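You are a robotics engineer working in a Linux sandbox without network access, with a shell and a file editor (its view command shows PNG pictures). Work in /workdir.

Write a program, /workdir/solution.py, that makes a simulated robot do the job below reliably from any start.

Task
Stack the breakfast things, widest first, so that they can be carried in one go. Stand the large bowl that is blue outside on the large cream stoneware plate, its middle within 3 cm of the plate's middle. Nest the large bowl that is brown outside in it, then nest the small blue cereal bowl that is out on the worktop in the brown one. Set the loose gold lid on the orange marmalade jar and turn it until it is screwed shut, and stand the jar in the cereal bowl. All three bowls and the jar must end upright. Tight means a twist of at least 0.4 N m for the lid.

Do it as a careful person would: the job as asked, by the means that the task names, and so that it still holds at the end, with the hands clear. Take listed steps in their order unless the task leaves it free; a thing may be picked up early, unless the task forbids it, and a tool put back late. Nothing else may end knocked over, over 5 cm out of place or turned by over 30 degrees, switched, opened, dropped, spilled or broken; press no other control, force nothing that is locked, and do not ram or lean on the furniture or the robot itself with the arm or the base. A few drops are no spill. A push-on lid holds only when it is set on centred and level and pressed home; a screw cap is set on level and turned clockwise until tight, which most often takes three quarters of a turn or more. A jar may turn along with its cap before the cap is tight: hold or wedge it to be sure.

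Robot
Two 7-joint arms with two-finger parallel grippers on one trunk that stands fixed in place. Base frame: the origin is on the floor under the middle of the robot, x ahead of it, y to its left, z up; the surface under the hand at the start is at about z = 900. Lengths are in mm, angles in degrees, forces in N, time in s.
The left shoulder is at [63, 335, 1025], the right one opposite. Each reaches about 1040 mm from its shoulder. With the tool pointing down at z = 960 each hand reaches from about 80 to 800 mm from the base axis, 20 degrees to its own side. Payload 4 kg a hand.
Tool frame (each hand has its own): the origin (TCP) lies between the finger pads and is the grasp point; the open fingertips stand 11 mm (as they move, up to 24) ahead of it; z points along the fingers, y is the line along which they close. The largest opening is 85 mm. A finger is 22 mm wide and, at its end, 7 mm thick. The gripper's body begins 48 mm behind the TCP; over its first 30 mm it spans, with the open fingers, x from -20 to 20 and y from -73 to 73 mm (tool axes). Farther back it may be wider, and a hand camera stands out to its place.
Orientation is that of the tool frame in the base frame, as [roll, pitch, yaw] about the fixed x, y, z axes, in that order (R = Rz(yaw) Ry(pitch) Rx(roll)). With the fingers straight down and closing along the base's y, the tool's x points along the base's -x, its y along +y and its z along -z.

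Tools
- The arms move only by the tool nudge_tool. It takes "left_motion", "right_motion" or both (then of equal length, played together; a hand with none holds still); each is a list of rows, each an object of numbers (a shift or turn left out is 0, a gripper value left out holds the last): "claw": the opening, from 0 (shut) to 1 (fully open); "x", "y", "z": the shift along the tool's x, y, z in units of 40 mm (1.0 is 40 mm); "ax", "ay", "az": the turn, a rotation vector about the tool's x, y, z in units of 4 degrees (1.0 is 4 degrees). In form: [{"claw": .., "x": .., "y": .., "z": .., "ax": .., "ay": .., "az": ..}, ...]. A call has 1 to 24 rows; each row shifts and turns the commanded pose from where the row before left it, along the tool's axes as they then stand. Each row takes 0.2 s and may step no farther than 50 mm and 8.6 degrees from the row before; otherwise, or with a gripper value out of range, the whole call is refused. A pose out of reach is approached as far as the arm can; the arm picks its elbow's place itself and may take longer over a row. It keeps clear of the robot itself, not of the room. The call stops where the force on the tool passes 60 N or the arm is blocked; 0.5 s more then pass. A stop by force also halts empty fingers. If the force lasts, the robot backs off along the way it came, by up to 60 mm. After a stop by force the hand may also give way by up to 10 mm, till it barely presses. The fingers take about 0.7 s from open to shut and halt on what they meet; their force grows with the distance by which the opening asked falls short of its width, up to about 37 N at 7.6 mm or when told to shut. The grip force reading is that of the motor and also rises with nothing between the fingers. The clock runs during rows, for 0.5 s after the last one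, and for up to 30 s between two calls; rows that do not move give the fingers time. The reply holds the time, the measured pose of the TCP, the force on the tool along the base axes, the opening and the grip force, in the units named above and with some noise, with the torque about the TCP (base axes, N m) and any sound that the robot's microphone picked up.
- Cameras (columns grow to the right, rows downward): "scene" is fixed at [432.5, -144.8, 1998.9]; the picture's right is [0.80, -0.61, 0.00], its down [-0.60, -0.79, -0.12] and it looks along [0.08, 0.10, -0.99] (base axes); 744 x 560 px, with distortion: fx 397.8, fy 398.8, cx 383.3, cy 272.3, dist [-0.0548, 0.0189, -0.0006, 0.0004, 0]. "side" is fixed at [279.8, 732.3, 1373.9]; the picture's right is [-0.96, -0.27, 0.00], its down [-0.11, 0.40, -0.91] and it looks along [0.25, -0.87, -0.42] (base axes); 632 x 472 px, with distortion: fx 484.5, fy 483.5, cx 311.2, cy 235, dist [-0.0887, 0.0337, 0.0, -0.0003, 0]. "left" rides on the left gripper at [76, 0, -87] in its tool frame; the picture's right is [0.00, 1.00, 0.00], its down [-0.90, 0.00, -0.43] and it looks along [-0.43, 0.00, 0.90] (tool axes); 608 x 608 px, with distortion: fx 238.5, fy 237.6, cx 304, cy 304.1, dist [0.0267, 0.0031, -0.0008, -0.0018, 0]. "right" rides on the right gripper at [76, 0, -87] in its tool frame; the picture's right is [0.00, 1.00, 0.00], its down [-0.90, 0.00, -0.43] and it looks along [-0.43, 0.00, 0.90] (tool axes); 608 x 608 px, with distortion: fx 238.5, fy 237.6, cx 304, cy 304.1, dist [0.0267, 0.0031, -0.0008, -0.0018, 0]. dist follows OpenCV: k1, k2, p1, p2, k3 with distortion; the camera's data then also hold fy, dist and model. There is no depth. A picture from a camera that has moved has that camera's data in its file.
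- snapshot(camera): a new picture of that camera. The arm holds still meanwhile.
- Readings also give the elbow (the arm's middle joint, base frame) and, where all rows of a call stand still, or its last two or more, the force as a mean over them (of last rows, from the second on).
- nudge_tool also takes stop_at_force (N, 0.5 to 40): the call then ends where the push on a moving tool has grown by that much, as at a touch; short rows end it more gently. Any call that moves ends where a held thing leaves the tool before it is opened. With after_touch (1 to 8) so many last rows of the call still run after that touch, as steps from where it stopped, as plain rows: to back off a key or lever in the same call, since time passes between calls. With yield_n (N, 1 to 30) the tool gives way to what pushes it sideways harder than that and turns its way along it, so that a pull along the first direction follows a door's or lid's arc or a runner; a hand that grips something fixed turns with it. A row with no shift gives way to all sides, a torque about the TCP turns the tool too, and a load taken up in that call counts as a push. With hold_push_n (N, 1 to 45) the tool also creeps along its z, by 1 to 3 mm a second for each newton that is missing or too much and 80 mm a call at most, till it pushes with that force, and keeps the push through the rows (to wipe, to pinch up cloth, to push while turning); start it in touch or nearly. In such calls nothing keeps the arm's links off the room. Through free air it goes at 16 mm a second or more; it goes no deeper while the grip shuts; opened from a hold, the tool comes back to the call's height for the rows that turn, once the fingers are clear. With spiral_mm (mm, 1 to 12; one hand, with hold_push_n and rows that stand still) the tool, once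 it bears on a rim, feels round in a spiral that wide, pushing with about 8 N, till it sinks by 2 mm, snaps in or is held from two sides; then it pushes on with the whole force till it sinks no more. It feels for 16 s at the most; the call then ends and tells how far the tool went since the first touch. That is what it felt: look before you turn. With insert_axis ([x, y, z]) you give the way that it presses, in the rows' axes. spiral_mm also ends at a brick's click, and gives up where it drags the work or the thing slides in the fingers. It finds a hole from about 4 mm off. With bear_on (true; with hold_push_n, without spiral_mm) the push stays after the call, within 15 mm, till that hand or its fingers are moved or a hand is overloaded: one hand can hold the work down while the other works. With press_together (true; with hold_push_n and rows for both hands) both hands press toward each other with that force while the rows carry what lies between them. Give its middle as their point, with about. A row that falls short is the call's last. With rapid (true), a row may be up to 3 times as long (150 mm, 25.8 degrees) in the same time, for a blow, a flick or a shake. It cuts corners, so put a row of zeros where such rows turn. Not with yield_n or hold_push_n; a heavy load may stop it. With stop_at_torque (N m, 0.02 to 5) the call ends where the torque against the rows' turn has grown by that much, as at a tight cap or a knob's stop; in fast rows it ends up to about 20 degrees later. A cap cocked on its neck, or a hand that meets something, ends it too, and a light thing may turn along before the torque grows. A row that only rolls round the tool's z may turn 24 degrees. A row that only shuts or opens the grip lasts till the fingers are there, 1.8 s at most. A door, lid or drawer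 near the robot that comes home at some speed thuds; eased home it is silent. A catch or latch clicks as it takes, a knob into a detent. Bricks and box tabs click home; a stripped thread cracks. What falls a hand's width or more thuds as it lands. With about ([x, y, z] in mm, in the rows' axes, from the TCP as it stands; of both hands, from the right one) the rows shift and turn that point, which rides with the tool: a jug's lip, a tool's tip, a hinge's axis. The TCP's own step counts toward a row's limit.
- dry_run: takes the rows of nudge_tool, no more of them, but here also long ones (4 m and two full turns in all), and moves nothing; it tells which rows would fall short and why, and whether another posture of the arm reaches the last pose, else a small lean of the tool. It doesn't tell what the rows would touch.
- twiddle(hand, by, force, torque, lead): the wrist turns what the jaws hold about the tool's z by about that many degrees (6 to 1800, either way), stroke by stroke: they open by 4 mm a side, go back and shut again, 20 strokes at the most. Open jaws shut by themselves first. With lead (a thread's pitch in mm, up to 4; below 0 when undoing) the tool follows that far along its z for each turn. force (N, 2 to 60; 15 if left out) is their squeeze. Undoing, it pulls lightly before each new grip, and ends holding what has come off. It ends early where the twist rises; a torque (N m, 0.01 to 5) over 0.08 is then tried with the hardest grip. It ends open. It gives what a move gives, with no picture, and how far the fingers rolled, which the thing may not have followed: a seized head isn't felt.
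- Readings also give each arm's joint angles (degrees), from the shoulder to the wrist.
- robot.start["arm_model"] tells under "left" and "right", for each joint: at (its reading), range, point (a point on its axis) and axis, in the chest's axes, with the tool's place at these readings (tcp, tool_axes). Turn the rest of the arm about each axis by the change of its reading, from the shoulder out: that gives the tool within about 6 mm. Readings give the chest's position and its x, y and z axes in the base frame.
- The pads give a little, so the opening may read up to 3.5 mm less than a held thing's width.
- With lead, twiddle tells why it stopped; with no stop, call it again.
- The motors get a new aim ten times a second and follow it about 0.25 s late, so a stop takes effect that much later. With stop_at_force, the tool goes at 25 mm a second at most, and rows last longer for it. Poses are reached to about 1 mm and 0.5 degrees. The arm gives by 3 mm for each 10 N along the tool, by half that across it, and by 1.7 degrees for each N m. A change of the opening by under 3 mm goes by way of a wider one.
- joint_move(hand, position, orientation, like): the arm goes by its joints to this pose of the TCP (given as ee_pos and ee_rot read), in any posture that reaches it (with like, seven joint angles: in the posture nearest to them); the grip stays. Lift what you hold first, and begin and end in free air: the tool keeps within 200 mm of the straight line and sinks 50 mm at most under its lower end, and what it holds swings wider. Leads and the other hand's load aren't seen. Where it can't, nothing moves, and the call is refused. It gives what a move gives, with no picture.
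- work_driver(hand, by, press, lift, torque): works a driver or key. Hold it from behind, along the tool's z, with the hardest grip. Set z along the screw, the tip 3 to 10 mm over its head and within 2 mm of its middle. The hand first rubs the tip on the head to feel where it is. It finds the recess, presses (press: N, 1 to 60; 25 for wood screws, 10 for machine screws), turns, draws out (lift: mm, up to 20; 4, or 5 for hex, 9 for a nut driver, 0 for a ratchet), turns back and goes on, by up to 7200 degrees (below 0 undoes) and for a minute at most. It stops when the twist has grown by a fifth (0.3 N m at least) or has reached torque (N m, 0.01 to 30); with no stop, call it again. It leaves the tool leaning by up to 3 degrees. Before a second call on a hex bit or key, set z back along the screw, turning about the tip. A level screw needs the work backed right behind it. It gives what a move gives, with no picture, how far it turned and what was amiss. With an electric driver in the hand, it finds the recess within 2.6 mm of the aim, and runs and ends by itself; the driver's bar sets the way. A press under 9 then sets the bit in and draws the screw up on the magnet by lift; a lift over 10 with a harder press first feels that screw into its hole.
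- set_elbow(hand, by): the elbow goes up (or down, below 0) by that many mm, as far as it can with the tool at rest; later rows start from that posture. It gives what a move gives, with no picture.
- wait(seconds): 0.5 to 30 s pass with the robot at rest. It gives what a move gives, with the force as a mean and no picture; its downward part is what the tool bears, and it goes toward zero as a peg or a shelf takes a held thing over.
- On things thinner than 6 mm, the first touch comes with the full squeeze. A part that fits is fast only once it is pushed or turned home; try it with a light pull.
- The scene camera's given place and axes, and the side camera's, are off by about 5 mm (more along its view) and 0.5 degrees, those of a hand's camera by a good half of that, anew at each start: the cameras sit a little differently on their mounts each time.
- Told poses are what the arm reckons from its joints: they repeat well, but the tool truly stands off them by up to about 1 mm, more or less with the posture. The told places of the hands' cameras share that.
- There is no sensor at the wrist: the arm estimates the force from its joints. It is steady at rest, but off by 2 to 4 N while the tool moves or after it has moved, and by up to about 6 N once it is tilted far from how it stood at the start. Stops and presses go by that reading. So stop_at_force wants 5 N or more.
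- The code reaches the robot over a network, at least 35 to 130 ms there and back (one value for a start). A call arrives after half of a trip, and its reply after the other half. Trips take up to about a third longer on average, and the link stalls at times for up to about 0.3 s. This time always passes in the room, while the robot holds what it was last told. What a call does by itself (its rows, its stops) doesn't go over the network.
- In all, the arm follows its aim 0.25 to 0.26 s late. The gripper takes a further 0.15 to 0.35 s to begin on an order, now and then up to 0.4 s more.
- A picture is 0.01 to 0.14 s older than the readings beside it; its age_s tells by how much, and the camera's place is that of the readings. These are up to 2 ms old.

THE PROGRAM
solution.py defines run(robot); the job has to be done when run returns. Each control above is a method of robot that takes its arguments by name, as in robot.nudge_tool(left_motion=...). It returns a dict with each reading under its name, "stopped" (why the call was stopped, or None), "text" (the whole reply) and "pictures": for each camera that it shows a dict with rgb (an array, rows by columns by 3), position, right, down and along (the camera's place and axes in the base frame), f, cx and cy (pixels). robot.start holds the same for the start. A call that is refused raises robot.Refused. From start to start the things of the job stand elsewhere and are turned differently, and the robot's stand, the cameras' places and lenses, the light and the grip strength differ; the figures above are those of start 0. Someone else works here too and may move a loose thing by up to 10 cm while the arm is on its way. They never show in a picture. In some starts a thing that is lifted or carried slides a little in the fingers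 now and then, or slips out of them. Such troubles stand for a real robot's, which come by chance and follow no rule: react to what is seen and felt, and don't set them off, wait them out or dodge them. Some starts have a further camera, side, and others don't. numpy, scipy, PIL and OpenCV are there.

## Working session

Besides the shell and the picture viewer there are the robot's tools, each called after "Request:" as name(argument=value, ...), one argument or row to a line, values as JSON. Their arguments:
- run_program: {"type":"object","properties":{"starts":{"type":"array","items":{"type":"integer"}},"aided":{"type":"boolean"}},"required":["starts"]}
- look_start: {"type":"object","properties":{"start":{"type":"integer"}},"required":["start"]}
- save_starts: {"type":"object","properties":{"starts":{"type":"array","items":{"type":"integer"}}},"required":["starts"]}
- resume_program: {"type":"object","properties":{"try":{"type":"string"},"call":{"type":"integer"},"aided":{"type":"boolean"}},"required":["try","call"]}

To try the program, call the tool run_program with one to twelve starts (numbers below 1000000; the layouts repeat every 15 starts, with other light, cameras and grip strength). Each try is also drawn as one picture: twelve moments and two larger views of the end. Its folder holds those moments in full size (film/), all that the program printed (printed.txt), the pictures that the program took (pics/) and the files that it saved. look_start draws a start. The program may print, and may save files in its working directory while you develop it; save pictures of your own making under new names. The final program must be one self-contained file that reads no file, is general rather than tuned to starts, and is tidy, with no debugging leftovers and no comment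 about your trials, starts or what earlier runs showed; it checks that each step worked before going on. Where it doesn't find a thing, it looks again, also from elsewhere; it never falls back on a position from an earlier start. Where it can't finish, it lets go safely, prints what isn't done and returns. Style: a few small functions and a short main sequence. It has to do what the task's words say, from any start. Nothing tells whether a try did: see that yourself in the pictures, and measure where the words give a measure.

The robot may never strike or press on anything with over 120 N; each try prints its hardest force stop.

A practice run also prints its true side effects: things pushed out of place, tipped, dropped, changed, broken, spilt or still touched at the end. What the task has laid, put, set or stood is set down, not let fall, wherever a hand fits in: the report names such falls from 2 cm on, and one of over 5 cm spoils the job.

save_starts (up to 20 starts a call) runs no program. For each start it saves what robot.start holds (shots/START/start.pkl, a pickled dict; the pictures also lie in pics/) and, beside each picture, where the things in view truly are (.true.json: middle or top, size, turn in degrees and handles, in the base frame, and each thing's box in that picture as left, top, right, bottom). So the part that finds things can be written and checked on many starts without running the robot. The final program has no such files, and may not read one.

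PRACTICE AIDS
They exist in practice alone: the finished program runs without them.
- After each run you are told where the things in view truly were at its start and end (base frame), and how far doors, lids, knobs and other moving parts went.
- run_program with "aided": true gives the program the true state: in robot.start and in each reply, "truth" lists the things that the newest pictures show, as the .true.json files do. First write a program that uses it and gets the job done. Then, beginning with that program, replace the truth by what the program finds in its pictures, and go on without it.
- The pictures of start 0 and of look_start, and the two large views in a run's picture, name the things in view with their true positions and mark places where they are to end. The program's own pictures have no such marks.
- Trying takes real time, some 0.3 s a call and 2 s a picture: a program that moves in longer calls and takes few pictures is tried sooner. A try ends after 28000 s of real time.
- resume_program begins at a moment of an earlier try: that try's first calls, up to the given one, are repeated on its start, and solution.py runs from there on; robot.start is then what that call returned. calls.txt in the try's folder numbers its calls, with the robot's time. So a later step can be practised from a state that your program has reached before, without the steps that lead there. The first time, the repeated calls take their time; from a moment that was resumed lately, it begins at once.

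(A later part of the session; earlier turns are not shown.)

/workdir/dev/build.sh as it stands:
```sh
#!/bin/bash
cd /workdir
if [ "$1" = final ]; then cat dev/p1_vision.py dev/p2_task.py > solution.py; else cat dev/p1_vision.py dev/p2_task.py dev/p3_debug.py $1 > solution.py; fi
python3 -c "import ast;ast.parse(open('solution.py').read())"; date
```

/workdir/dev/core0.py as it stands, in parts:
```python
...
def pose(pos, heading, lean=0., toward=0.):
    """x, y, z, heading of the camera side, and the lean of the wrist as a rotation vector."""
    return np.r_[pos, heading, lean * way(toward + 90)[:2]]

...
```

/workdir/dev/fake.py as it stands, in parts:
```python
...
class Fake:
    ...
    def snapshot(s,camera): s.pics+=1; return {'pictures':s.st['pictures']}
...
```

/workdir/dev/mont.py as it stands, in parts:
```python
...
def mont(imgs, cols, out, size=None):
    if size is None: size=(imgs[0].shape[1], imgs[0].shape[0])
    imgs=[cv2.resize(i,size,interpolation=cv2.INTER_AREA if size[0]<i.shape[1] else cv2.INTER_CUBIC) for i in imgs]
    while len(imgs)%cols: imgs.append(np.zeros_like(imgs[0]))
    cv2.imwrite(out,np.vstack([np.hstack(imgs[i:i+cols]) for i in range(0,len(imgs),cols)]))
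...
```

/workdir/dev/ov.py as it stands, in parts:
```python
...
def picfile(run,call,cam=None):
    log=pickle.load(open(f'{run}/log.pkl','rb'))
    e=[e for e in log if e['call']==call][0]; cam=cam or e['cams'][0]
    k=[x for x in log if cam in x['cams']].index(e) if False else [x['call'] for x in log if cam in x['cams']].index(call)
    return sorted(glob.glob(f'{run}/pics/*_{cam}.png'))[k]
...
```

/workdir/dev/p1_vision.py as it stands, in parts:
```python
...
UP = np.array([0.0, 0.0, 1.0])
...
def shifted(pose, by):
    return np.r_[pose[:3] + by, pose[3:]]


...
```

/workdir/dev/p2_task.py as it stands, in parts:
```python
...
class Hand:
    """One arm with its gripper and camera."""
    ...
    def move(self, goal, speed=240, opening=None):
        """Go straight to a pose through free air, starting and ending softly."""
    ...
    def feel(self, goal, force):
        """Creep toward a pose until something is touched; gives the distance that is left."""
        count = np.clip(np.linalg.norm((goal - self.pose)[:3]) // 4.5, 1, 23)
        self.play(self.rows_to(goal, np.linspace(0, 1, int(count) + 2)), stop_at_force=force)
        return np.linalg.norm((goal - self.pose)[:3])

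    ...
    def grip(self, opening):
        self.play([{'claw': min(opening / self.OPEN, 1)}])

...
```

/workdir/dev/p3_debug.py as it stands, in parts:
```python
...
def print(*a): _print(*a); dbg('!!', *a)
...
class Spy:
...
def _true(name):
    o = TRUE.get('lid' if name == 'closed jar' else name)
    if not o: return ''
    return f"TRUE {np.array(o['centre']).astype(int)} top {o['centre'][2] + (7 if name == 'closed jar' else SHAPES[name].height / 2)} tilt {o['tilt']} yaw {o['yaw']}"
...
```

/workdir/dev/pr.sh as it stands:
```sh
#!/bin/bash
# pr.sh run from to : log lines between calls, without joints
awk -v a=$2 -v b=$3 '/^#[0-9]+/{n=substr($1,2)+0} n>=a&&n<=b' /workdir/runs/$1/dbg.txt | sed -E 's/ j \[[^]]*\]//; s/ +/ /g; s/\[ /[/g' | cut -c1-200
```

```bash
cd /workdir && dev/pr.sh 021_start26 171 192 | grep -v ' S \|snap' | cut -c1-170; python3 - <<'EOF'
import sys; sys.path.insert(0,'dev')
from util import *; from mont import mont; from ov import picfile
ims=[cv2.imread(picfile(r,c))[220:560,134:474] for r,c in(('runs/021_start26',178),('runs/021_start26',180),('runs/029_start43',143))]
mont(ims,3,'tmp/a.png',(420,420))
EOF
```

```text
#171 273.3 l feel<<genexpr> [631.7 129.8 924.2] F [-0.1 -0.1 -0.9] Tz -0.07 o 85.1 0.0 
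#172 275.2 l grip<pick_up [631.7 129.9 924.6] F [0. -0.2 -1.1] Tz -0.13 o 60.8 24.4 
#173 276.2 l move<carry [631.8 130.1 944.7] F [0.5 -0.2 -0.2] Tz -0.13 o 60.8 24.7 
 H lid [631.7 130.7 937. 0. 0. ] -> [632.7 129.9 934.3 0. 0. ] seen 0.75 match 0.97 n1 TRUE [632 130 927] top 934.0 tilt 0 yaw -90.0
#175 277.4 l move<carry [631.8 130.1 964.7] F [1.2 0.5 -0.7] Tz -0.17 o 60.8 25.0 
 H lid [632.7 129.9 954.3 0. 0. ] -> [632.9 130. 954.2 0. 0. ] seen 0.75 match 0.98 n1 TRUE [632 130 947] top 954.0 tilt 0 yaw -90.0
#177 278.8 l move<carry [631.3 130.4 1001.9] F [-0.3 -0.9 -1.5] Tz -0.13 o 60.8 24.6 
 H lid [632.4 130.3 991.4 0. 0. ] -> [632.6 129.9 991.4 0. 0. ] seen 0.75 match 0.98 n1 TRUE [631 130 984] top 991.0 tilt 0 yaw -90.0
#179 281.3 l move<carry [631.4 130. 1057.1] F [0.5 -0.3 -0.5] Tz -0.05 o 60.0 23.9 
 H lid [632.7 129.5 1046.6 0. 0. ] -> None seen 0.74 match 0.00 n3 TRUE [631 129 1078] top 1085.0 tilt 0 yaw -90.0
#181 284.4 l move<carry [437.9 94.1 1073.4] F [0.5 0.6 -0.8] Tz 0.04 o 60.0 23.8 
 H lid [438.9 93.2 1062.9 -0.2 -0.2] -> None seen 0.73 match 0.00 n3 TRUE [438 93 1094] top 1101.0 tilt 0 yaw -109.0
 M jar [463.9 165.5 1003. 0. 0. ] -> [464.3 166.2 1002.9 0. 0. ] seen 1.00 match 1.00 n1 TRUE [462 167 951] top 1002.5 tilt 0 yaw -90.0
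#183 286.4 l move<carry [464.3 167. 1072.9] F [0. -0.1 0.2] Tz 0.02 o 60.0 23.0 
#184 287.4 l move<carry [462.6 166.6 1051.1] F [0.2 0.8 -0.9] Tz -0.02 o 60.0 23.9 
 H lid [463.6 165.7 1040.6 -0.2 -0. ] -> None seen 0.88 match 0.27 n3 TRUE [462 166 1072] top 1079.0 tilt 0 yaw -109.0
#186 288.7 l move<carry [463.4 167.4 1041.9] F [-0.2 -0.7 -1.3] Tz -0.15 o 60.0 23.4 
#187 290.8 l feel<set_down [463.1 167.3 1020.7] F [-0.7 -0.1 -0.7] Tz -0.03 o 60.0 23.7 TOUCH 
#188 292.0 l grip<let_go [463.1 167.3 1020.7] F [-0.2 -0.3 -0.1] Tz 0.01 o 85.1 0.1 
#189 293.8 l move<let_go [462.9 167.3 1076. ] F [0.5 -0.7 -1.3] Tz -0.12 o 85.1 0.0 
 M lid [464.1 166.4 1010.2 -0.2 -0. ] -> [464.2 166.7 1009.7 -0.2 -0. ] seen 1.00 match 0.98 n1 TRUE [462 167 1002] top 1009.0 tilt 0 yaw -108.0
#191 294.9 l move<travel [463.7 167.4 1110.3] F [1. -0.6 -0.5] Tz -0.07 o 85.1 0.1 
#192 298.3 l move<travel [435. 244.2 1109.6] F [0.3 -0.1 -1.7] Tz -0.15 o 85.1 0.1 
```

View /workdir/tmp/a.png

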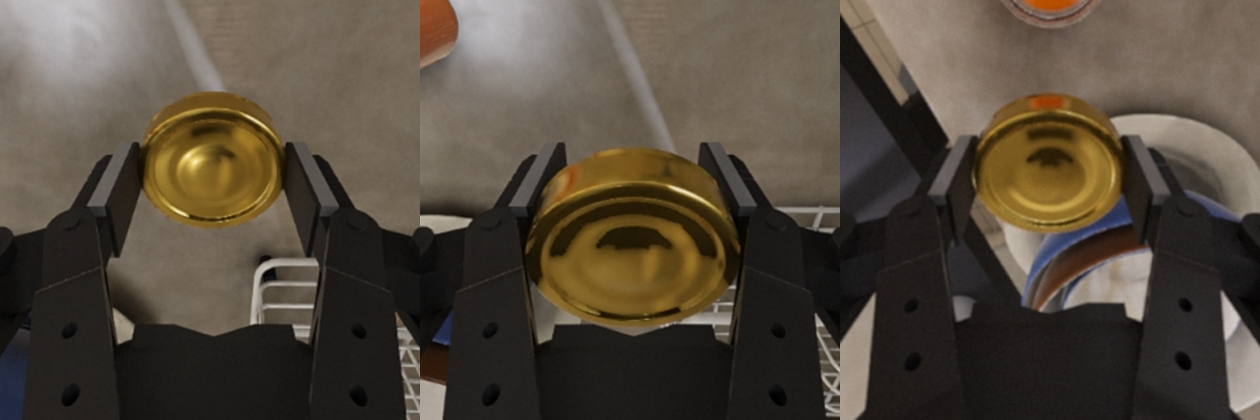

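```bash
cd /workdir && cat > dev/x1.py <<'EOF'

def run(robot):
    robot = Spy(robot); h = Hand(robot, 'left')
    def show(tag):
        robot.snapshot(camera='left')
        print(tag, h.pose[:3], h.opening, _true('lid'), _true('jar'))
    show('a')
    h.grip(h.opening + 4); show('b')
    h.feel(shifted(h.pose, -3 * UP), 8); print(robot.last['stopped']); show('c')
    h.grip(85); show('d')
    h.move(shifted(h.pose, 55 * UP), 80); show('e')
EOF
dev/build.sh dev/x1.py
```

```text
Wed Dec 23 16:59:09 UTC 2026
```

Request:
resume_program(
  try="025_start30",
  call=153,
  aided=true,
)

```text
start 30: the program ran to its end; ended at 231 s after 9 calls; force stops 0; side effects: none; picture: runs/030_start30/film.png
truly, at the start (base frame, mm): serving bowl middle [420.0, 170.0, 950.0], turned -90.0 degrees; large stoneware plate middle [440.0, -100.0, 912.0], turned -90.0 degrees; serving bowl middle [420.0, -380.0, 950.0], turned -90.0 degrees; serving bowl top [420.0, 170.0, 908.0], turned -90.0 degrees; cereal bowl middle [821.0, 100.0, 934.0], turned -83.0 degrees; serving bowl brown top [420.0, -380.0, 908.0], turned -90.0 degrees; orange marmalade jar middle [630.0, -10.0, 951.0], turned -90.0 degrees; dirty bowl top [821.0, 100.0, 908.0], turned -83.0 degrees; mug middle [400.0, 382.0, 947.0], turned -90.0 degrees; lid middle [630.0, 130.0, 907.0], turned -90.0 degrees
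truly, at the end (base frame, mm): serving bowl middle [439.0, -93.0, 958.0], turned -129.0 degrees; large stoneware plate middle [440.0, -100.0, 912.0], turned -90.0 degrees; serving bowl middle [437.0, -94.0, 980.0], turned -69.0 degrees; serving bowl top [439.0, -93.0, 916.0], turned -129.0 degrees; cereal bowl middle [435.0, -94.0, 972.0], turned -99.0 degrees; serving bowl brown top [436.0, -96.0, 938.0], turned -69.0 degrees; orange marmalade jar middle [465.0, 189.0, 951.0], turned -91.0 degrees; dirty bowl top [434.0, -95.0, 946.0], turned -99.0 degrees; lid middle [466.0, 189.0, 1002.0], turned -96.0 degrees; mug middle [400.0, 382.0, 947.0], turned -90.0 degrees; sink plug middle [580.0, 445.0, 914.0], turned -90.0 degrees; sponge middle [702.0, 363.0, 916.0]; steel scourer middle [750.0, 278.0, 916.0]; notepad middle [597.0, -470.0, 904.0], turned -90.0 degrees
a [ 466.6  188.5 1011.6] 61.2 TRUE [ 467  188 1003] top 1010.0 tilt 0 yaw -96.0 TRUE [467 188 952] top 1003.5 tilt 0 yaw -90.0
b [ 466.8  188.9 1011.7] 66.1 TRUE [ 466  189 1002] top 1009.0 tilt 0 yaw -96.0 TRUE [465 189 951] top 1002.5 tilt 0 yaw -91.0
None
c [ 466.9  188.9 1008.6] 66.1 TRUE [ 466  189 1002] top 1009.0 tilt 0 yaw -96.0 TRUE [465 189 951] top 1002.5 tilt 0 yaw -91.0
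d [ 466.8  189.  1008.7] 85.1 TRUE [ 466  189 1002] top 1009.0 tilt 0 yaw -96.0 TRUE [465 189 951] top 1002.5 tilt 0 yaw -91.0
e [ 467.5  189.9 1064.2] 85.1 TRUE [ 466  189 1002] top 1009.0 tilt 0 yaw -96.0 TRUE [465 189 951] top 1002.5 tilt 0 yaw -91.0
```

```bash
cd /workdir && wc -l dev/p1_vision.py dev/p2_task.py && cat dev/p2_task.py
```

```text
  326 dev/p1_vision.py
  642 dev/p2_task.py
  968 total


# ---------------------------------------------------------------- hands

class Hand:
    """One arm with its gripper and camera."""

    OPEN = 85
    WRIST = 309.5  # from the TCP back to the wrist
    NEAR, FAR = 285, 720  # how near to the shoulder the wrist may come, and how far it reaches
    OVERHEAD = WORKTOP + 210  # an empty hand clears everything at this height

    def __init__(self, robot, side):
        self.robot, self.side = robot, side
        self.sign = 1 if side == 'left' else -1
        self.shoulder = np.array([63, 335 * self.sign, 1025])
        joints = robot.start[side + '_joint angles']
        self.pose = leaning(np.zeros(3), -self.sign * (joints[0] - joints[2] + joints[6]))
        self.mount = None
        self.taken_from = self.hold = None
        self.read(robot.start)

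    def read(self, reply):
        rotation = Rotation.from_euler('xyz', reply[self.side + '_ee_rot'], degrees=True)
        self.pose = pose_of(reply[self.side + '_ee_pos'], rotation, self.pose[5])
        self.opening = reply[self.side + '_opening']
        self.twist = reply[self.side + '_torque'][2]
        self.joints = reply[self.side + '_joint angles']
        return reply

    def view(self, reply=None):
        reply = reply or self.robot.snapshot(camera=self.side)
        view = View(reply['pictures'][self.side])
        if self.mount is None and self.opening > 80:
            self.mount = mount_error(view, self.pose, self.opening)
        if self.mount is not None:
            view.eye += frame(self.pose).apply(self.mount)
        view.hide_gripper(self.pose, self.opening)
        return view

    def play(self, rows, **options):
        """Run rows; gives why they were stopped, or None."""
        try:
            reply = self.robot.nudge_tool(**{self.side + '_motion': rows}, **options)
        except self.robot.Refused as refusal:
            raise Trouble(f'a move was refused ({refusal})') from None
        return self.read(reply)['stopped']

    def rows_to(self, goal, shares):
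        poses = [self.pose + (goal - self.pose) * share for share in shares]
        steps = [np.r_[frame(a).inv().apply(b[:3] - a[:3]) / 40,
                       (frame(a).inv() * frame(b)).as_rotvec(degrees=True) / 4]
                 for a, b in zip(poses, poses[1:])]
        return [dict(zip(('x', 'y', 'z', 'ax', 'ay', 'az'), step.tolist())) for step in steps]

    def move(self, goal, speed=240, opening=None):
        """Go straight to a pose through free air, starting and ending softly."""
        change = goal - self.pose
        count = np.pi / 2 * max(np.linalg.norm(change[:3]) / (0.2 * speed),
                                np.linalg.norm(change[3:]) / (0.034 * speed), 1)
        legs = int(np.ceil(count / 24))
        shares = (1 - np.cos(np.linspace(0, np.pi, int(np.ceil(count / legs)) + 1))) / 2
        for leg in range(legs - 1, -1, -1):
            rows = self.rows_to(goal - change * leg / legs, shares)
            if opening is not None:
                rows[0]['claw'] = opening / self.OPEN
            stopped = self.play(rows)
            if stopped or np.abs(goal - change * leg / legs - self.pose).max() > 8:
                raise Trouble(f'the {self.side} hand did not get there ({stopped or "fell short"})')

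    def feel(self, goal, force):
        """Creep toward a pose until something is touched; gives the distance that is left."""
        count = np.clip(np.linalg.norm((goal - self.pose)[:3]) // 4.5, 1, 23)
        self.play(self.rows_to(goal, np.linspace(0, 1, int(count) + 2)), stop_at_force=force)
        return np.linalg.norm((goal - self.pose)[:3])

    def reach_round(self, goal, name):
        """Creep to a pose with the open fingers on both sides of a thing."""
        if all(self.feel(goal, 8) > 3.5 for _ in range(2)):
            raise Trouble(f'the fingers met something at the {name}')

    def grip(self, opening):
        self.play([{'claw': min(opening / self.OPEN, 1)}])

    def arm(self, pose):
        """From the shoulder to the wrist."""
        return drawn_back(pose, self.WRIST)[:3] - self.shoulder

    def raised(self, pose, height):
        """The pose lifted to at least this height, and drawn in as far as the reach demands."""
        pose = shifted(pose, max(height - pose[2], 0) * UP)
        arm = self.arm(pose)
        excess = np.hypot(*arm[:2]) - np.sqrt(max(self.FAR ** 2 - arm[2] ** 2, 0))
        return shifted(pose, -max(excess, 0) * unit(arm * LEVEL))

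    def over(self, place, heading, height=OVERHEAD):
        """The upright pose with the camera straight above a place."""
        return self.raised(leaning(np.r_[place[:2], height] - 76 * way(heading), heading), height)

    def travel(self, goal, opening=None):
        """Go to a pose over the top of everything on the worktop."""
        if apart(self.pose, goal) > 20 or np.abs(goal - self.pose)[3:].max() > 10:
            if self.pose[2] < self.OVERHEAD - 5:
                self.move(self.raised(self.pose, self.OVERHEAD))
            self.move(self.raised(goal, self.OVERHEAD), opening=opening)
        if opening is not None or np.abs(goal - self.pose).max() > 3:
            self.move(goal, 100, opening)

    def stand_by(self, ahead=360, aside=370):
        """Wait at the hand's own side, and unwind the shoulder there if it has crept round."""
        point = [ahead, aside * self.sign, WORKTOP + 320]
        self.travel(leaning(point, 65 * self.sign, 13, 155 * self.sign))
        if abs(self.joints[0]) > 60:
            angles = frame(self.pose).as_euler('xyz', degrees=True).tolist()
            with suppress(self.robot.Refused):
                self.read(self.robot.joint_move(hand=self.side, position=point, orientation=angles,
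                                                like=[0, 0, 0, 90, 0, 90, -65]))


# ---------------------------------------------------------------- the things on the worktop

class Scene:
    """The robot, and where the things of the job were last seen."""

    def __init__(self, robot):
        self.robot = robot
        self.hands = [Hand(robot, 'left'), Hand(robot, 'right')]
        self.places, self.homes, self.lid_turn = {}, {}, 0
        views = [hand.view(robot.start) for hand in self.hands]
        views.append(View(robot.start['pictures']['scene']))
        loose = [name for name in SHAPES if name != 'closed jar']
        self.lost = {name for name in loose if not self.spot(views, name, 0.52)}

    def spot(self, views, name, least=0.38):
        """Search the whole worktop for a thing; the small lid is the easiest to mistake."""
        place, score = search(views, name, np.r_[600, 0, WORKTOP + SHAPES[name].height], (380, 640))
        found = score > least + (0.16 if SHAPES[name].cue == 'gold' else 0)
        if found:
            self.places[name] = place
        return found

    def stand_back(self, post=()):
        """Take both hands out of the way, the outer one first."""
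        for hand in sorted(self.hands, key=lambda hand: -hand.pose[1] * hand.sign):
            with suppress(Trouble):
                hand.stand_by(*post)

    def overview(self, post):
        """Pictures of the worktop without the known bowls."""
        self.stand_back(post)
        views = [hand.view() for hand in self.hands]
        views.append(View(self.robot.snapshot(camera='scene')['pictures']['scene']))
        for view in views:
            for name in self.places.keys() - self.lost:
                if SHAPES[name].wall:
                    view.hide_thing(name, self.places[name])
        return views

    def look_down_on(self, name):
        """Measure a thing from above its last place; False if it is not there."""
        place, top, seat = self.places[name], WORKTOP + SHAPES[name].height, SEATS.get(name)
        if seat and apart(place, self.places[seat.base]) < SHAPES[seat.base].radius:
            top = self.places[seat.base][2] + seat.rise
        self.places[name] = np.r_[place[:2], top, 0, 0]
        hand = self.hand_for(place)
        lookout = place[:3] - 1.3 * SHAPES[name].radius * way(-25 * hand.sign)
        hand.travel(hand.over(lookout, 65 * hand.sign, max(top + 110, hand.OVERHEAD)), hand.OPEN)
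        return self.recheck(hand.view(), name, 130) and -10 < self.places[name][2] - top < 30

    def find_lost(self):
        """Look for each lost thing where it was last, then all over from several places."""
        for name in filter(self.lost.__contains__, SHAPES):
            if not (name in self.places and self.look_down_on(name)
                    or any(self.spot(self.overview(post), name) and self.look_down_on(name)
                           for post in ((360, 370), (480, 220), (300, 480)))):
                raise Trouble(f'the {name} is nowhere to be seen')
            self.lost.discard(name)

    def hand_for(self, point):
        """The hand on that side; the other one makes room."""
        hand, other = sorted(self.hands, key=lambda hand: apart(hand.shoulder, point))
        if other.pose[1] * other.sign < 350:
            other.stand_by()
        return hand

    def recheck(self, view, name, spread, settled=False):
        """Measure a thing near its last place in a close picture; False if it is not there."""
        last = self.places[name]
        for other, place in self.places.items():
            alike = other != name and SHAPES[other].cue == SHAPES[name].cue
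            if alike and (name == 'plate' or apart(place, last) > 100):
                view.hide_thing(other, place)
        guess, score = search([view], name, last, (spread, spread), 2.0)
        guesses, doubt = [last, guess], [10, 10, 2 if SHAPES[name].depth > 0 else 0.2, 0.05, 0.05]
        if SHAPES[name].wall and not settled:
            guesses += [np.r_[at[:3], 14 * way(bearing)[:2]]
                        for at in guesses for bearing in range(0, 360, 60)]
            doubt[2:] = 5, 5, 5
        place = measure(view, name, guesses, doubt)
        if place is None and name == 'jar' and score > 0.4 and apart(guess, last) > 8:
            place = guess
        if place is not None:
            self.places[name] = place
        return place is not None

    def inspect(self, hand, name, spread=130):
        """Measure a thing from where the empty hand is, or else from higher up."""
        if not self.recheck(hand.view(), name, spread):
            hand.move(hand.raised(hand.pose, hand.pose[2] + 110))
            if not self.recheck(hand.view(), name, 130):
                self.lost.add(name)
                raise Trouble(f'the {name} is not where it was')

    def gap(self, point, ignore):
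        """How far a point is from the nearest known thing."""
        return min((apart(point, place) - SHAPES[name].radius
                    for name, place in self.places.items() if name not in ignore), default=np.inf)

    def hurdle(self, name, end):
        """The highest known top that a thing passes over on its straight way to the end."""
        line = np.linspace(self.places[name][:2], end[:2], 40)
        tops = [place[2] for other, place in self.places.items() if other != name
                and np.hypot(*(line - place[:2]).T).min() - SHAPES[other].radius
                < SHAPES[name].radius + 20]
        return max(tops, default=WORKTOP)


# ---------------------------------------------------------------- picking up

def grasp_pose(hand, name, place, bearing):
    """Bowls are pinched by the rim on the given side; jar and lid are taken across the middle."""
    grip = GRIPS[name]
    heading = bearing - hand.sign * (180 if 'jar' in name else 90)
    point = place[:3] + tilt(place).apply(grip.out * way(bearing) + grip.above * UP)
    for lean in range(grip.lean, grip.lean + 30, 2):
        pose = leaning(point, heading, lean, bearing) + np.r_[0, 0, 0, place[3:], 0]
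        if np.linalg.norm(hand.arm(drawn_back(pose, grip.hover))) < hand.FAR:
            break
    return pose


def free_bearing(scene, hand, name, attempt):
    """The side to take a thing from: toward the robot, in reach and clear of its neighbours."""
    place, reach = scene.places[name], SHAPES[name].radius + 35
    liked = 160 + (0, 20, -20)[attempt % 3]
    sides = (90, -90) if 'jar' in name else (0, 180) if name == 'lid' else (0,)
    ignore = ['plate'] + [other for other, at in scene.places.items() if apart(at, place) < 30]

    def cost(bearing):
        fingers = place[:3] + reach * way(hand.sign * bearing + np.array(sides))
        gap = min(scene.gap(finger, ignore) for finger in fingers)
        arm = np.linalg.norm(hand.arm(grasp_pose(hand, name, place, hand.sign * bearing)))
        return abs(bearing - liked) + 3 * max(35 - gap, hand.NEAR - arm, arm - hand.FAR, 0)

    return hand.sign * min(range(140 if SHAPES[name].wall else 105, 235, 5), key=cost)


def approach(scene, hand, name, attempt):
    """Hover by a thing and measure it, following it if it is moved; gives the pose to grasp it."""
    grip = GRIPS[name]
    for _ in range(6):
        aim, bearing = scene.places[name], free_bearing(scene, hand, name, attempt)
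        hand.travel(drawn_back(grasp_pose(hand, name, aim, bearing), grip.hover), grip.opening)
        scene.inspect(hand, name)
        if np.abs(aim - scene.places[name]).max() < 8:
            return grasp_pose(hand, name, scene.places[name], bearing)
    raise Trouble(f'no steady sight of the {name}')


def check_hold(hand, name):
    """Make sure that the fingers are at rest, with the thing between them."""
    for _ in range(4):
        if hand.hold is None or abs(hand.opening - hand.hold) < 1:
            break
        hand.hold = hand.opening
        hand.play([{}] * 2)
    least, most = GRIPS[name].width
    if not least < hand.opening < most:
        hand.hold = None
        raise Trouble(f'the {name} is not in the fingers')


def pick_up(scene, hand, name, pose, goal):
    """Take a thing and raise it by stages, watching the hold, till it clears all on its way."""
    start = scene.places[name]
    scene.homes.setdefault(name, start)
    height = scene.hurdle(name, goal) + SHAPES[name].height + headroom(name)
    hand.move(drawn_back(pose, fingertips(hand.opening) + 8 - 1.1 * GRIPS[name].above), 100)
    hand.reach_round(pose, name)
    hand.grip(0)
    hand.taken_from, hand.hold = start, hand.opening
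    check_hold(hand, name)
    while scene.places[name][2] < height - 8:
        top = scene.places[name][2]
        rise = min(max(20, top - start[2]), height - top)
        carry(scene, hand, name, shifted(hand.pose, rise * UP), 100)
        look_at_load(scene, hand, name)
        place = scene.places[name]
        slide = tilt(place).inv().apply(hand.pose[:3] - place[:3])[2] - GRIPS[name].above
        if slide > 14 or slant(place - start) > 20:
            raise Trouble(f'the {name} has slid in the fingers')


# ---------------------------------------------------------------- carrying and setting down

def headroom(name):
    """How high a thing is carried over others; a bowl needs room to sag."""
    return 50 if SHAPES[name].wall else 30


def ridden(place, before, after):
    """Where a held thing is once the hand has gone from one pose to another."""
    return moved(place, before[:3], frame(after) * frame(before).inv(), (after - before)[:3])


def carry(scene, hand, name, pose, speed=150):
    before = hand.pose
    try:
        hand.move(hand.raised(pose, 0), speed)
    finally:
        scene.places[name] = ridden(scene.places[name], before, hand.pose)
        check_hold(hand, name)


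def bring(scene, hand, name, goal, top, speed=150, spin=0):
    """Carry a held thing over the goal, tilted like it and with its top at the given height."""
    place = scene.places[name]
    turn = tilt(goal) * Rotation.from_euler('z', spin, degrees=True) * tilt(place).inv()
    point = np.r_[goal[:2], top] + turn.apply(hand.pose[:3] - place[:3])
    carry(scene, hand, name, pose_of(point, turn * frame(hand.pose), hand.pose[5]), speed)


def look_at_load(scene, hand, name):
    """Measure how a thing has slid or sagged in the fingers; gives the picture of all else."""
    view, shape, last, tool = hand.view(), SHAPES[name], scene.places[name], frame(hand.pose)
    pivot, guesses, doubt = last[:3], [[0, 0, 12, 0, 0, 0]], [5, 2, 5, 0.05, 0.05, 0.05]
    if shape.wall:
        pivot = last[:3] + shape.edge * tilt(last).apply(
            unit(tilt(last).inv().apply(hand.pose[:3] - last[:3]) * LEVEL))
        middle, rim = tool.inv().apply([last[:3], pivot] - hand.pose[:3])
        inward = np.sign(middle[1])
        aside = inward * (hand.opening / 2 - 1 + 0.15 * max(-13 - rim[2], 0)) - rim[1]
        guesses = [[0, aside, slide, inward * sag, 0, 0]
                   for sag in range(-6, 37, 6) for slide in (0, 15)]
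        doubt = [2, 1.5, 4, 4, 2, 4]

    def slid(values):
        shift, turn = tool.apply(values.reshape(2, 3))
        return moved(last, pivot, Rotation.from_rotvec(turn, degrees=True), shift)

    place = measure(view, name, [np.zeros(6)] + guesses, doubt, slid)
    if place is None and shape.wall:
        raise Trouble(f'the {name} does not sit well in the fingers')
    scene.places[name] = last if place is None else place
    view.hide_thing(name, scene.places[name])
    return view


def set_down(scene, hand, name, goal):
    """Lower a held thing onto the goal by touch and let go; a lid that catches is rubbed home."""
    for above in (scene.places[name][2] - goal[2], 32):
        if np.abs(shifted(goal, above * UP) - scene.places[name]).max() > 4:
            bring(scene, hand, name, goal, goal[2] + above, 120)
    if not SHAPES[name].wall:
        look_at_load(scene, hand, name)
    bring(scene, hand, name, goal, goal[2] + 22, 60)
    spare = 4.5 if name == 'lid' else 12  # a lid that is pushed far up the pads can jam on them
    before, beyond = hand.pose, shifted(hand.pose, -(22 + spare) * UP)
    if all(hand.feel(beyond, force) > spare + 2.7 for force in (6, 8)) and name == 'lid':
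        circle = 2.5 / 40 * way(np.arange(0, 721, 40))
        steps = np.diff(circle, axis=0, prepend=0, append=0).tolist()
        hand.play([{'x': x, 'y': y} for x, y, _ in steps], hold_push_n=5)
    scene.places[name] = ridden(scene.places[name], before, hand.pose)
    let_go(hand, name)


def let_go(hand, name):
    hand.grip(hand.opening + 11 if SHAPES[name].wall else hand.OPEN)
    hand.hold = None
    hand.move(hand.raised(drawn_back(hand.pose, GRIPS[name].hover + 10), 0), 80)


def put_back(scene, hand, name):
    """After trouble: set a held thing down where it came from, or failing that where it is."""
    home = hand.taken_from
    with suppress(Trouble):
        if apart(scene.places[name], home) > 30:
            top = scene.hurdle(name, home) + SHAPES[name].height + headroom(name)
            bring(scene, hand, name, scene.places[name], top, 100)
        bring(scene, hand, name, home, max(scene.places[name][2], home[2] + 10))
    if hand.hold is not None:
        floor = shifted(hand.pose, (home[2] - scene.places[name][2] - 3) * UP)
        hand.feel(floor, 8)
        hand.feel(floor, 10)


# ---------------------------------------------------------------- stacking

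def release_place(scene, hand, name):
    """Where to let a thing go so that its foot ends on the axis of its base."""
    seat, height = SEATS[name], SHAPES[name].height
    base = scene.places[seat.base]
    foot = base[:3] + tilt(base).apply((seat.rise - height) * UP)
    away = unit((scene.places[name][:3] - hand.pose[:3]) * LEVEL)
    return np.r_[foot + height * UP + seat.back * away, seat.tip * np.cross(UP, away)[:2]]


def set_on_base(scene, hand, name):
    """Look past the held thing at its base, set it down there and see how it stands."""
    seat = SEATS[name]
    base, mark = scene.places[seat.base], scene.places[seat.mark]
    if not scene.recheck(look_at_load(scene, hand, name), seat.mark, 12, settled=True):
        scene.lost |= {seat.base, seat.mark}
        raise Trouble(f'the {seat.base} is not where it was')
    scene.places[seat.base] = base + scene.places[seat.mark] - mark
    set_down(scene, hand, name, release_place(scene, hand, name))
    scene.inspect(hand, name, 30)


def move_onto_base(scene, hand, name, pose):
    base = scene.places[SEATS[name].base]
    pick_up(scene, hand, name, pose, base)
    spin = 50 * hand.sign - hand.pose[5] if SHAPES[name].wall else 0
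    bring(scene, hand, name, base * [1, 1, 1, 0, 0], scene.places[name][2], spin=spin)
    set_on_base(scene, hand, name)


def is_seated(scene, name, limits):
    """Whether a thing is within these limits off the middle, off its height and off upright."""
    seat, place = SEATS[name], scene.places[name]
    base = scene.places[seat.base]
    misfit = apart(place, base), abs(place[2] - base[2] - seat.rise), slant(place)
    return bool(np.all(np.less(misfit, limits)))


def roll_level(scene, name, attempt):
    """Pinch a nested bowl's rim: lift its low side if that stands clear, else lower its high side."""
    place, base = scene.places[name], scene.places[SEATS[name].base]
    low = tilt(place).apply(SHAPES[name].edge * unit(tilt(place).apply(UP) * LEVEL))
    rim = place[:3] + 0.98 * (low if place[2] + low[2] > base[2] + 10 else -low)
    hand = scene.hand_for(rim)
    heading = 65 * hand.sign + (bearing_of(low) - 65 * hand.sign) % 180 - 90
    pinch = leaning(rim + (fingertips(0) - 8) * UP, heading)
    hand.travel(shifted(pinch, 20 * UP), 24)
    hand.reach_round(pinch, name)
    hand.grip(0)
    shift = 2 * unit(rim - place[:3]) + ((base - place)[:3] if apart(base, place) > 12 else 0)
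    hand.feel(np.r_[moved(pinch, place[:3], tilt(place).inv(), shift * LEVEL), heading], 8)
    hand.grip(24)
    hand.move(shifted(hand.pose, 30 * UP), 80)
    approach(scene, hand, name, attempt)


def stack_bowl(scene, name, attempt):
    """Stand a bowl upright in the middle of its base."""
    seat, hand = SEATS[name], scene.hand_for(scene.places[name])
    pose = approach(scene, hand, name, attempt)
    well = seat.play + 2 * attempt, 12, 5 + attempt
    nearly = (35, 25, 45) if seat.tip else well
    if not is_seated(scene, name, nearly):
        move_onto_base(scene, hand, name, pose)
    if seat.base == 'plate':
        scene.inspect(hand, seat.base, 40)
    for limit in (3.5, 4, 4.5, 5):
        if seat.tip and is_seated(scene, name, nearly) and slant(scene.places[name]) > limit:
            roll_level(scene, name, attempt)
    if not is_seated(scene, name, well):
        raise Trouble(f'the {name} stands askew')


# ---------------------------------------------------------------- the jar

def work_spot(scene):
    """A place for the jar where a large bowl stood, with room round it for both hands."""
    middle = min(scene.homes['blue bowl'], scene.homes['brown bowl'],
                 key=lambda place: apart(place, scene.places['lid']))
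    liked = middle[:3] + [45, 10 * np.sign(middle[1]), 0]
    spots = [middle[:3] + out * way(bearing) for out in (0, 25, 50) for bearing in range(0, 360, 20)]
    spot = min(spots, key=lambda s: apart(s, liked) + 3 * max(100 - scene.gap(s, ['jar']), 0))
    return np.r_[spot[:2], WORKTOP + SHAPES['jar'].height, 0, 0]


def bring_forward(scene, name, attempt):
    """Move the jar to where both hands can get at it."""
    spot = work_spot(scene)
    hand = scene.hand_for(spot)
    pick_up(scene, hand, name, approach(scene, hand, name, attempt), spot)
    set_down(scene, hand, name, spot)
    scene.places[name] = spot
    scene.inspect(hand, name, 30)


def set_lid_on(scene, name, attempt):
    """Put the lid on the jar's neck; from then on the two are one thing."""
    jar = scene.places['jar']
    hand = scene.hand_for(jar)
    pick_up(scene, hand, name, approach(scene, hand, name, attempt), jar)
    carry(scene, hand, name, hand.over(jar, 25 * hand.sign + 45, jar[2] + 70))
    set_on_base(scene, hand, name)
    if not is_seated(scene, name, (SEATS[name].play, 3.5, 4)):
        raise Trouble('the lid sits askew on the jar')
    scene.places['closed jar'] = scene.places.pop('lid') * [1, 1, 1, 0, 0]
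    del scene.places['jar']


def watch(scene, hand, name):
    """Look at the jar from the outer side, leaving the other arm free to come and go."""
    side = 110 * hand.sign
    point = np.r_[scene.places[name][:2], hand.OVERHEAD] + 165 * way(side)
    hand.travel(leaning(point, -70 * hand.sign, 20, side), hand.OPEN)


def steady_jar(scene, holder, watcher, name):
    """Take the jar round its body from the side, while the other hand watches."""
    heading = 25 * watcher.sign

    def hold():
        point = np.r_[scene.places[name][:2], WORKTOP + 48] - 4 * way(heading)
        return leaning(point, heading, 76, heading + 180)

    watch(scene, watcher, name)
    scene.inspect(watcher, name)
    holder.travel(leaning([300, 50 * holder.sign, WORKTOP + 300], heading), holder.OPEN)
    holder.move(shifted(drawn_back(hold(), 70), 160 * UP))
    holder.move(drawn_back(hold(), 70), 100)
    scene.inspect(watcher, name)
    holder.move(drawn_back(hold(), 55), 100)
    holder.reach_round(hold(), name)
    holder.grip(0)
    check_hold(holder, name)


def release_jar(holder):
    if holder.pose[2] < holder.OVERHEAD:
        holder.grip(holder.OPEN)
        holder.move(drawn_back(holder.pose, 75), 100)
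        holder.move(holder.raised(holder.pose, holder.OVERHEAD + 30))
    holder.stand_by()


def mean_twist(hand, turn):
    """The twist on the hand while it turns on by a few small steps."""
    twists = []
    for _ in range(4):
        hand.play([{'az': turn / 4}, {}, {}])
        twists.append(hand.twist)
    return np.mean(twists)


def turn_lid(scene, hand, name):
    """Screw the lid down in quarter turns until it holds against a firm twist."""
    start = 25 * hand.sign + 45
    hand.move(leaning(scene.places[name][:3] + 100 * UP, start))
    hand.move(leaning(scene.places[name][:3] + 40 * UP, start), 100)
    scene.inspect(hand, name, 20)
    hand.reach_round(leaning(scene.places[name][:3] + 7 * UP, start), name)
    for _ in range(9):
        hand.grip(0)
        check_hold(hand, 'lid')
        twist = 0
        if hand.play([{'az': 1, 'z': 0.033 / 40}] * 20, stop_at_torque=0.45):
            hand.play([{'az': 0.25}] * 8)
            twist = mean_twist(hand, 1.5)
        hand.grip(hand.opening + 12)
        scene.lid_turn += start - hand.pose[5]
        if twist and twist - mean_twist(hand, 0) > 0.5:
            if scene.lid_turn > 180:
                return
            hand.grip(0)
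            hand.play([{'az': -1.5}] * 10)
            scene.lid_turn -= 60
            raise Trouble('the lid jammed before it was down')
        hand.play([{'az': (hand.pose[5] - start) / 20}] * 5)
    raise Trouble('the lid does not get tight')


def screw_shut(scene, name, attempt):
    hand = scene.hand_for(scene.places[name])
    holder, = (other for other in scene.hands if other is not hand)
    try:
        steady_jar(scene, holder, hand, name)
        turn_lid(scene, hand, name)
    finally:
        hand.grip(hand.OPEN)
        watch(scene, hand, name)
        release_jar(holder)


def stand_jar(scene, name, attempt):
    """Stand the jar in its bowl. It can swing in the fingers, so if it leans, stand it anew."""
    hand = scene.hand_for(scene.places[name])
    for _ in range(3):
        move_onto_base(scene, hand, name, approach(scene, hand, name, attempt))
        watch(scene, hand, name)
        place = measure(hand.view(), name, [scene.places[name]], [10, 10, 3, 10, 10])
        if place is not None:
            scene.places[name] = place
            if is_seated(scene, name, (SEATS[name].play, 10, 4.5 + attempt)):
                return
    raise Trouble('the jar stands askew')


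# ---------------------------------------------------------------- the job

STEPS = (
    (stack_bowl, 'blue bowl', 'stand the blue bowl on the plate'),
    (stack_bowl, 'brown bowl', 'nest the brown bowl in the blue one'),
    (stack_bowl, 'cereal bowl', 'nest the cereal bowl in the brown one'),
    (bring_forward, 'jar', 'bring the jar within reach of both hands'),
    (set_lid_on, 'lid', 'set the lid on the jar'),
    (screw_shut, 'closed jar', 'screw the lid tight'),
    (stand_jar, 'closed jar', 'stand the jar in the cereal bowl'),
)


def persist(scene, step, name):
    """Run a step on a thing; after trouble, free the hands, find the thing anew and try again."""
    for attempt in range(7):
        try:
            scene.find_lost()
            step(scene, name, attempt)
            return True
        except Trouble as trouble:
            print('Trouble:', trouble)
        for hand in scene.hands:
            with suppress(Trouble):
                if hand.hold is not None:
                    put_back(scene, hand, name)
                if hand.hold is not None or hand.pose[2] < hand.OVERHEAD - 5:
                    let_go(hand, name)
        if attempt:
            scene.stand_back()
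        scene.lost.add(name)
    return False


def run(robot):
    scene, todo = Scene(robot), list(STEPS)
    while todo and persist(scene, *todo[0][:2]):
        todo.pop(0)
    scene.stand_back()
    print('Not done: ' + '; '.join(words for _, _, words in todo) if todo else 'All done.')
```

```bash
cd /workdir && cat dev/build.sh dev/ed.py dev/pr.sh dev/sum.py
```

```text
#!/bin/bash
cd /workdir
if [ "$1" = final ]; then cat dev/p1_vision.py dev/p2_task.py > solution.py; else cat dev/p1_vision.py dev/p2_task.py dev/p3_debug.py $1 > solution.py; fi
python3 -c "import ast;ast.parse(open('solution.py').read())"; date
def sub(s, a, b):
    assert s.count(a) == 1, (s.count(a), a)
    return s.replace(a, b)
def subf(s, start, end, new):
    i = s.index(start); j = s.index(end, i)
    return s[:i] + new + s[j:]
#!/bin/bash
# pr.sh run from to : log lines between calls, without joints
awk -v a=$2 -v b=$3 '/^#[0-9]+/{n=substr($1,2)+0} n>=a&&n<=b' /workdir/runs/$1/dbg.txt | sed -E 's/ j \[[^]]*\]//; s/ +/ /g; s/\[ /[/g' | cut -c1-200
# compact story of a run: true tilt (measured tilt) at each fit, by thing
import sys,re,glob,numpy as np
for run in sorted(glob.glob('runs/'+sys.argv[1])):
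    out=run[5:]; cur=None
    for l in open(run+'/dbg.txt'):
        m=re.match(r'\s+([MH]) ([a-z ]+) \[(.*?)\] -> (None|\[.*?\]) seen (\S+) match (\S+) n\d+(?: TRUE .* tilt (\d+))?',l)
        if m:
            if m[2] not in sys.argv[2].split(','): continue
            if m[2]!=cur: out+='\n  '+m[2]+':'; cur=m[2]
            t='None' if m[4]=='None' else '%.0f'%np.hypot(*[float(x) for x in m[4][1:-1].split()][3:])
            out+=f' {m[1]}{m[7]}({t})'+(f'[s{m[5]} m{m[6]}]' if float(m[6])<.8 or float(m[5])<.3 or m[2]=='plate' else '')
        elif 'grip<pick_up' in l: out+=' G'+re.search(r' o \S+ (\S+)',l)[1]
        elif 'feel<roll_level' in l: out+=' ROLL'+('!' if 'TOUCH' in l else '')+'o'+re.search(r' o (\S+)',l)[1]
        elif l.startswith('!!'): out+=' <'+l[3:].strip()[:60]+'>'
        elif 'out of reach' in l: out+=' <REACH '+l.split()[0]+'>'
    print(out)
```

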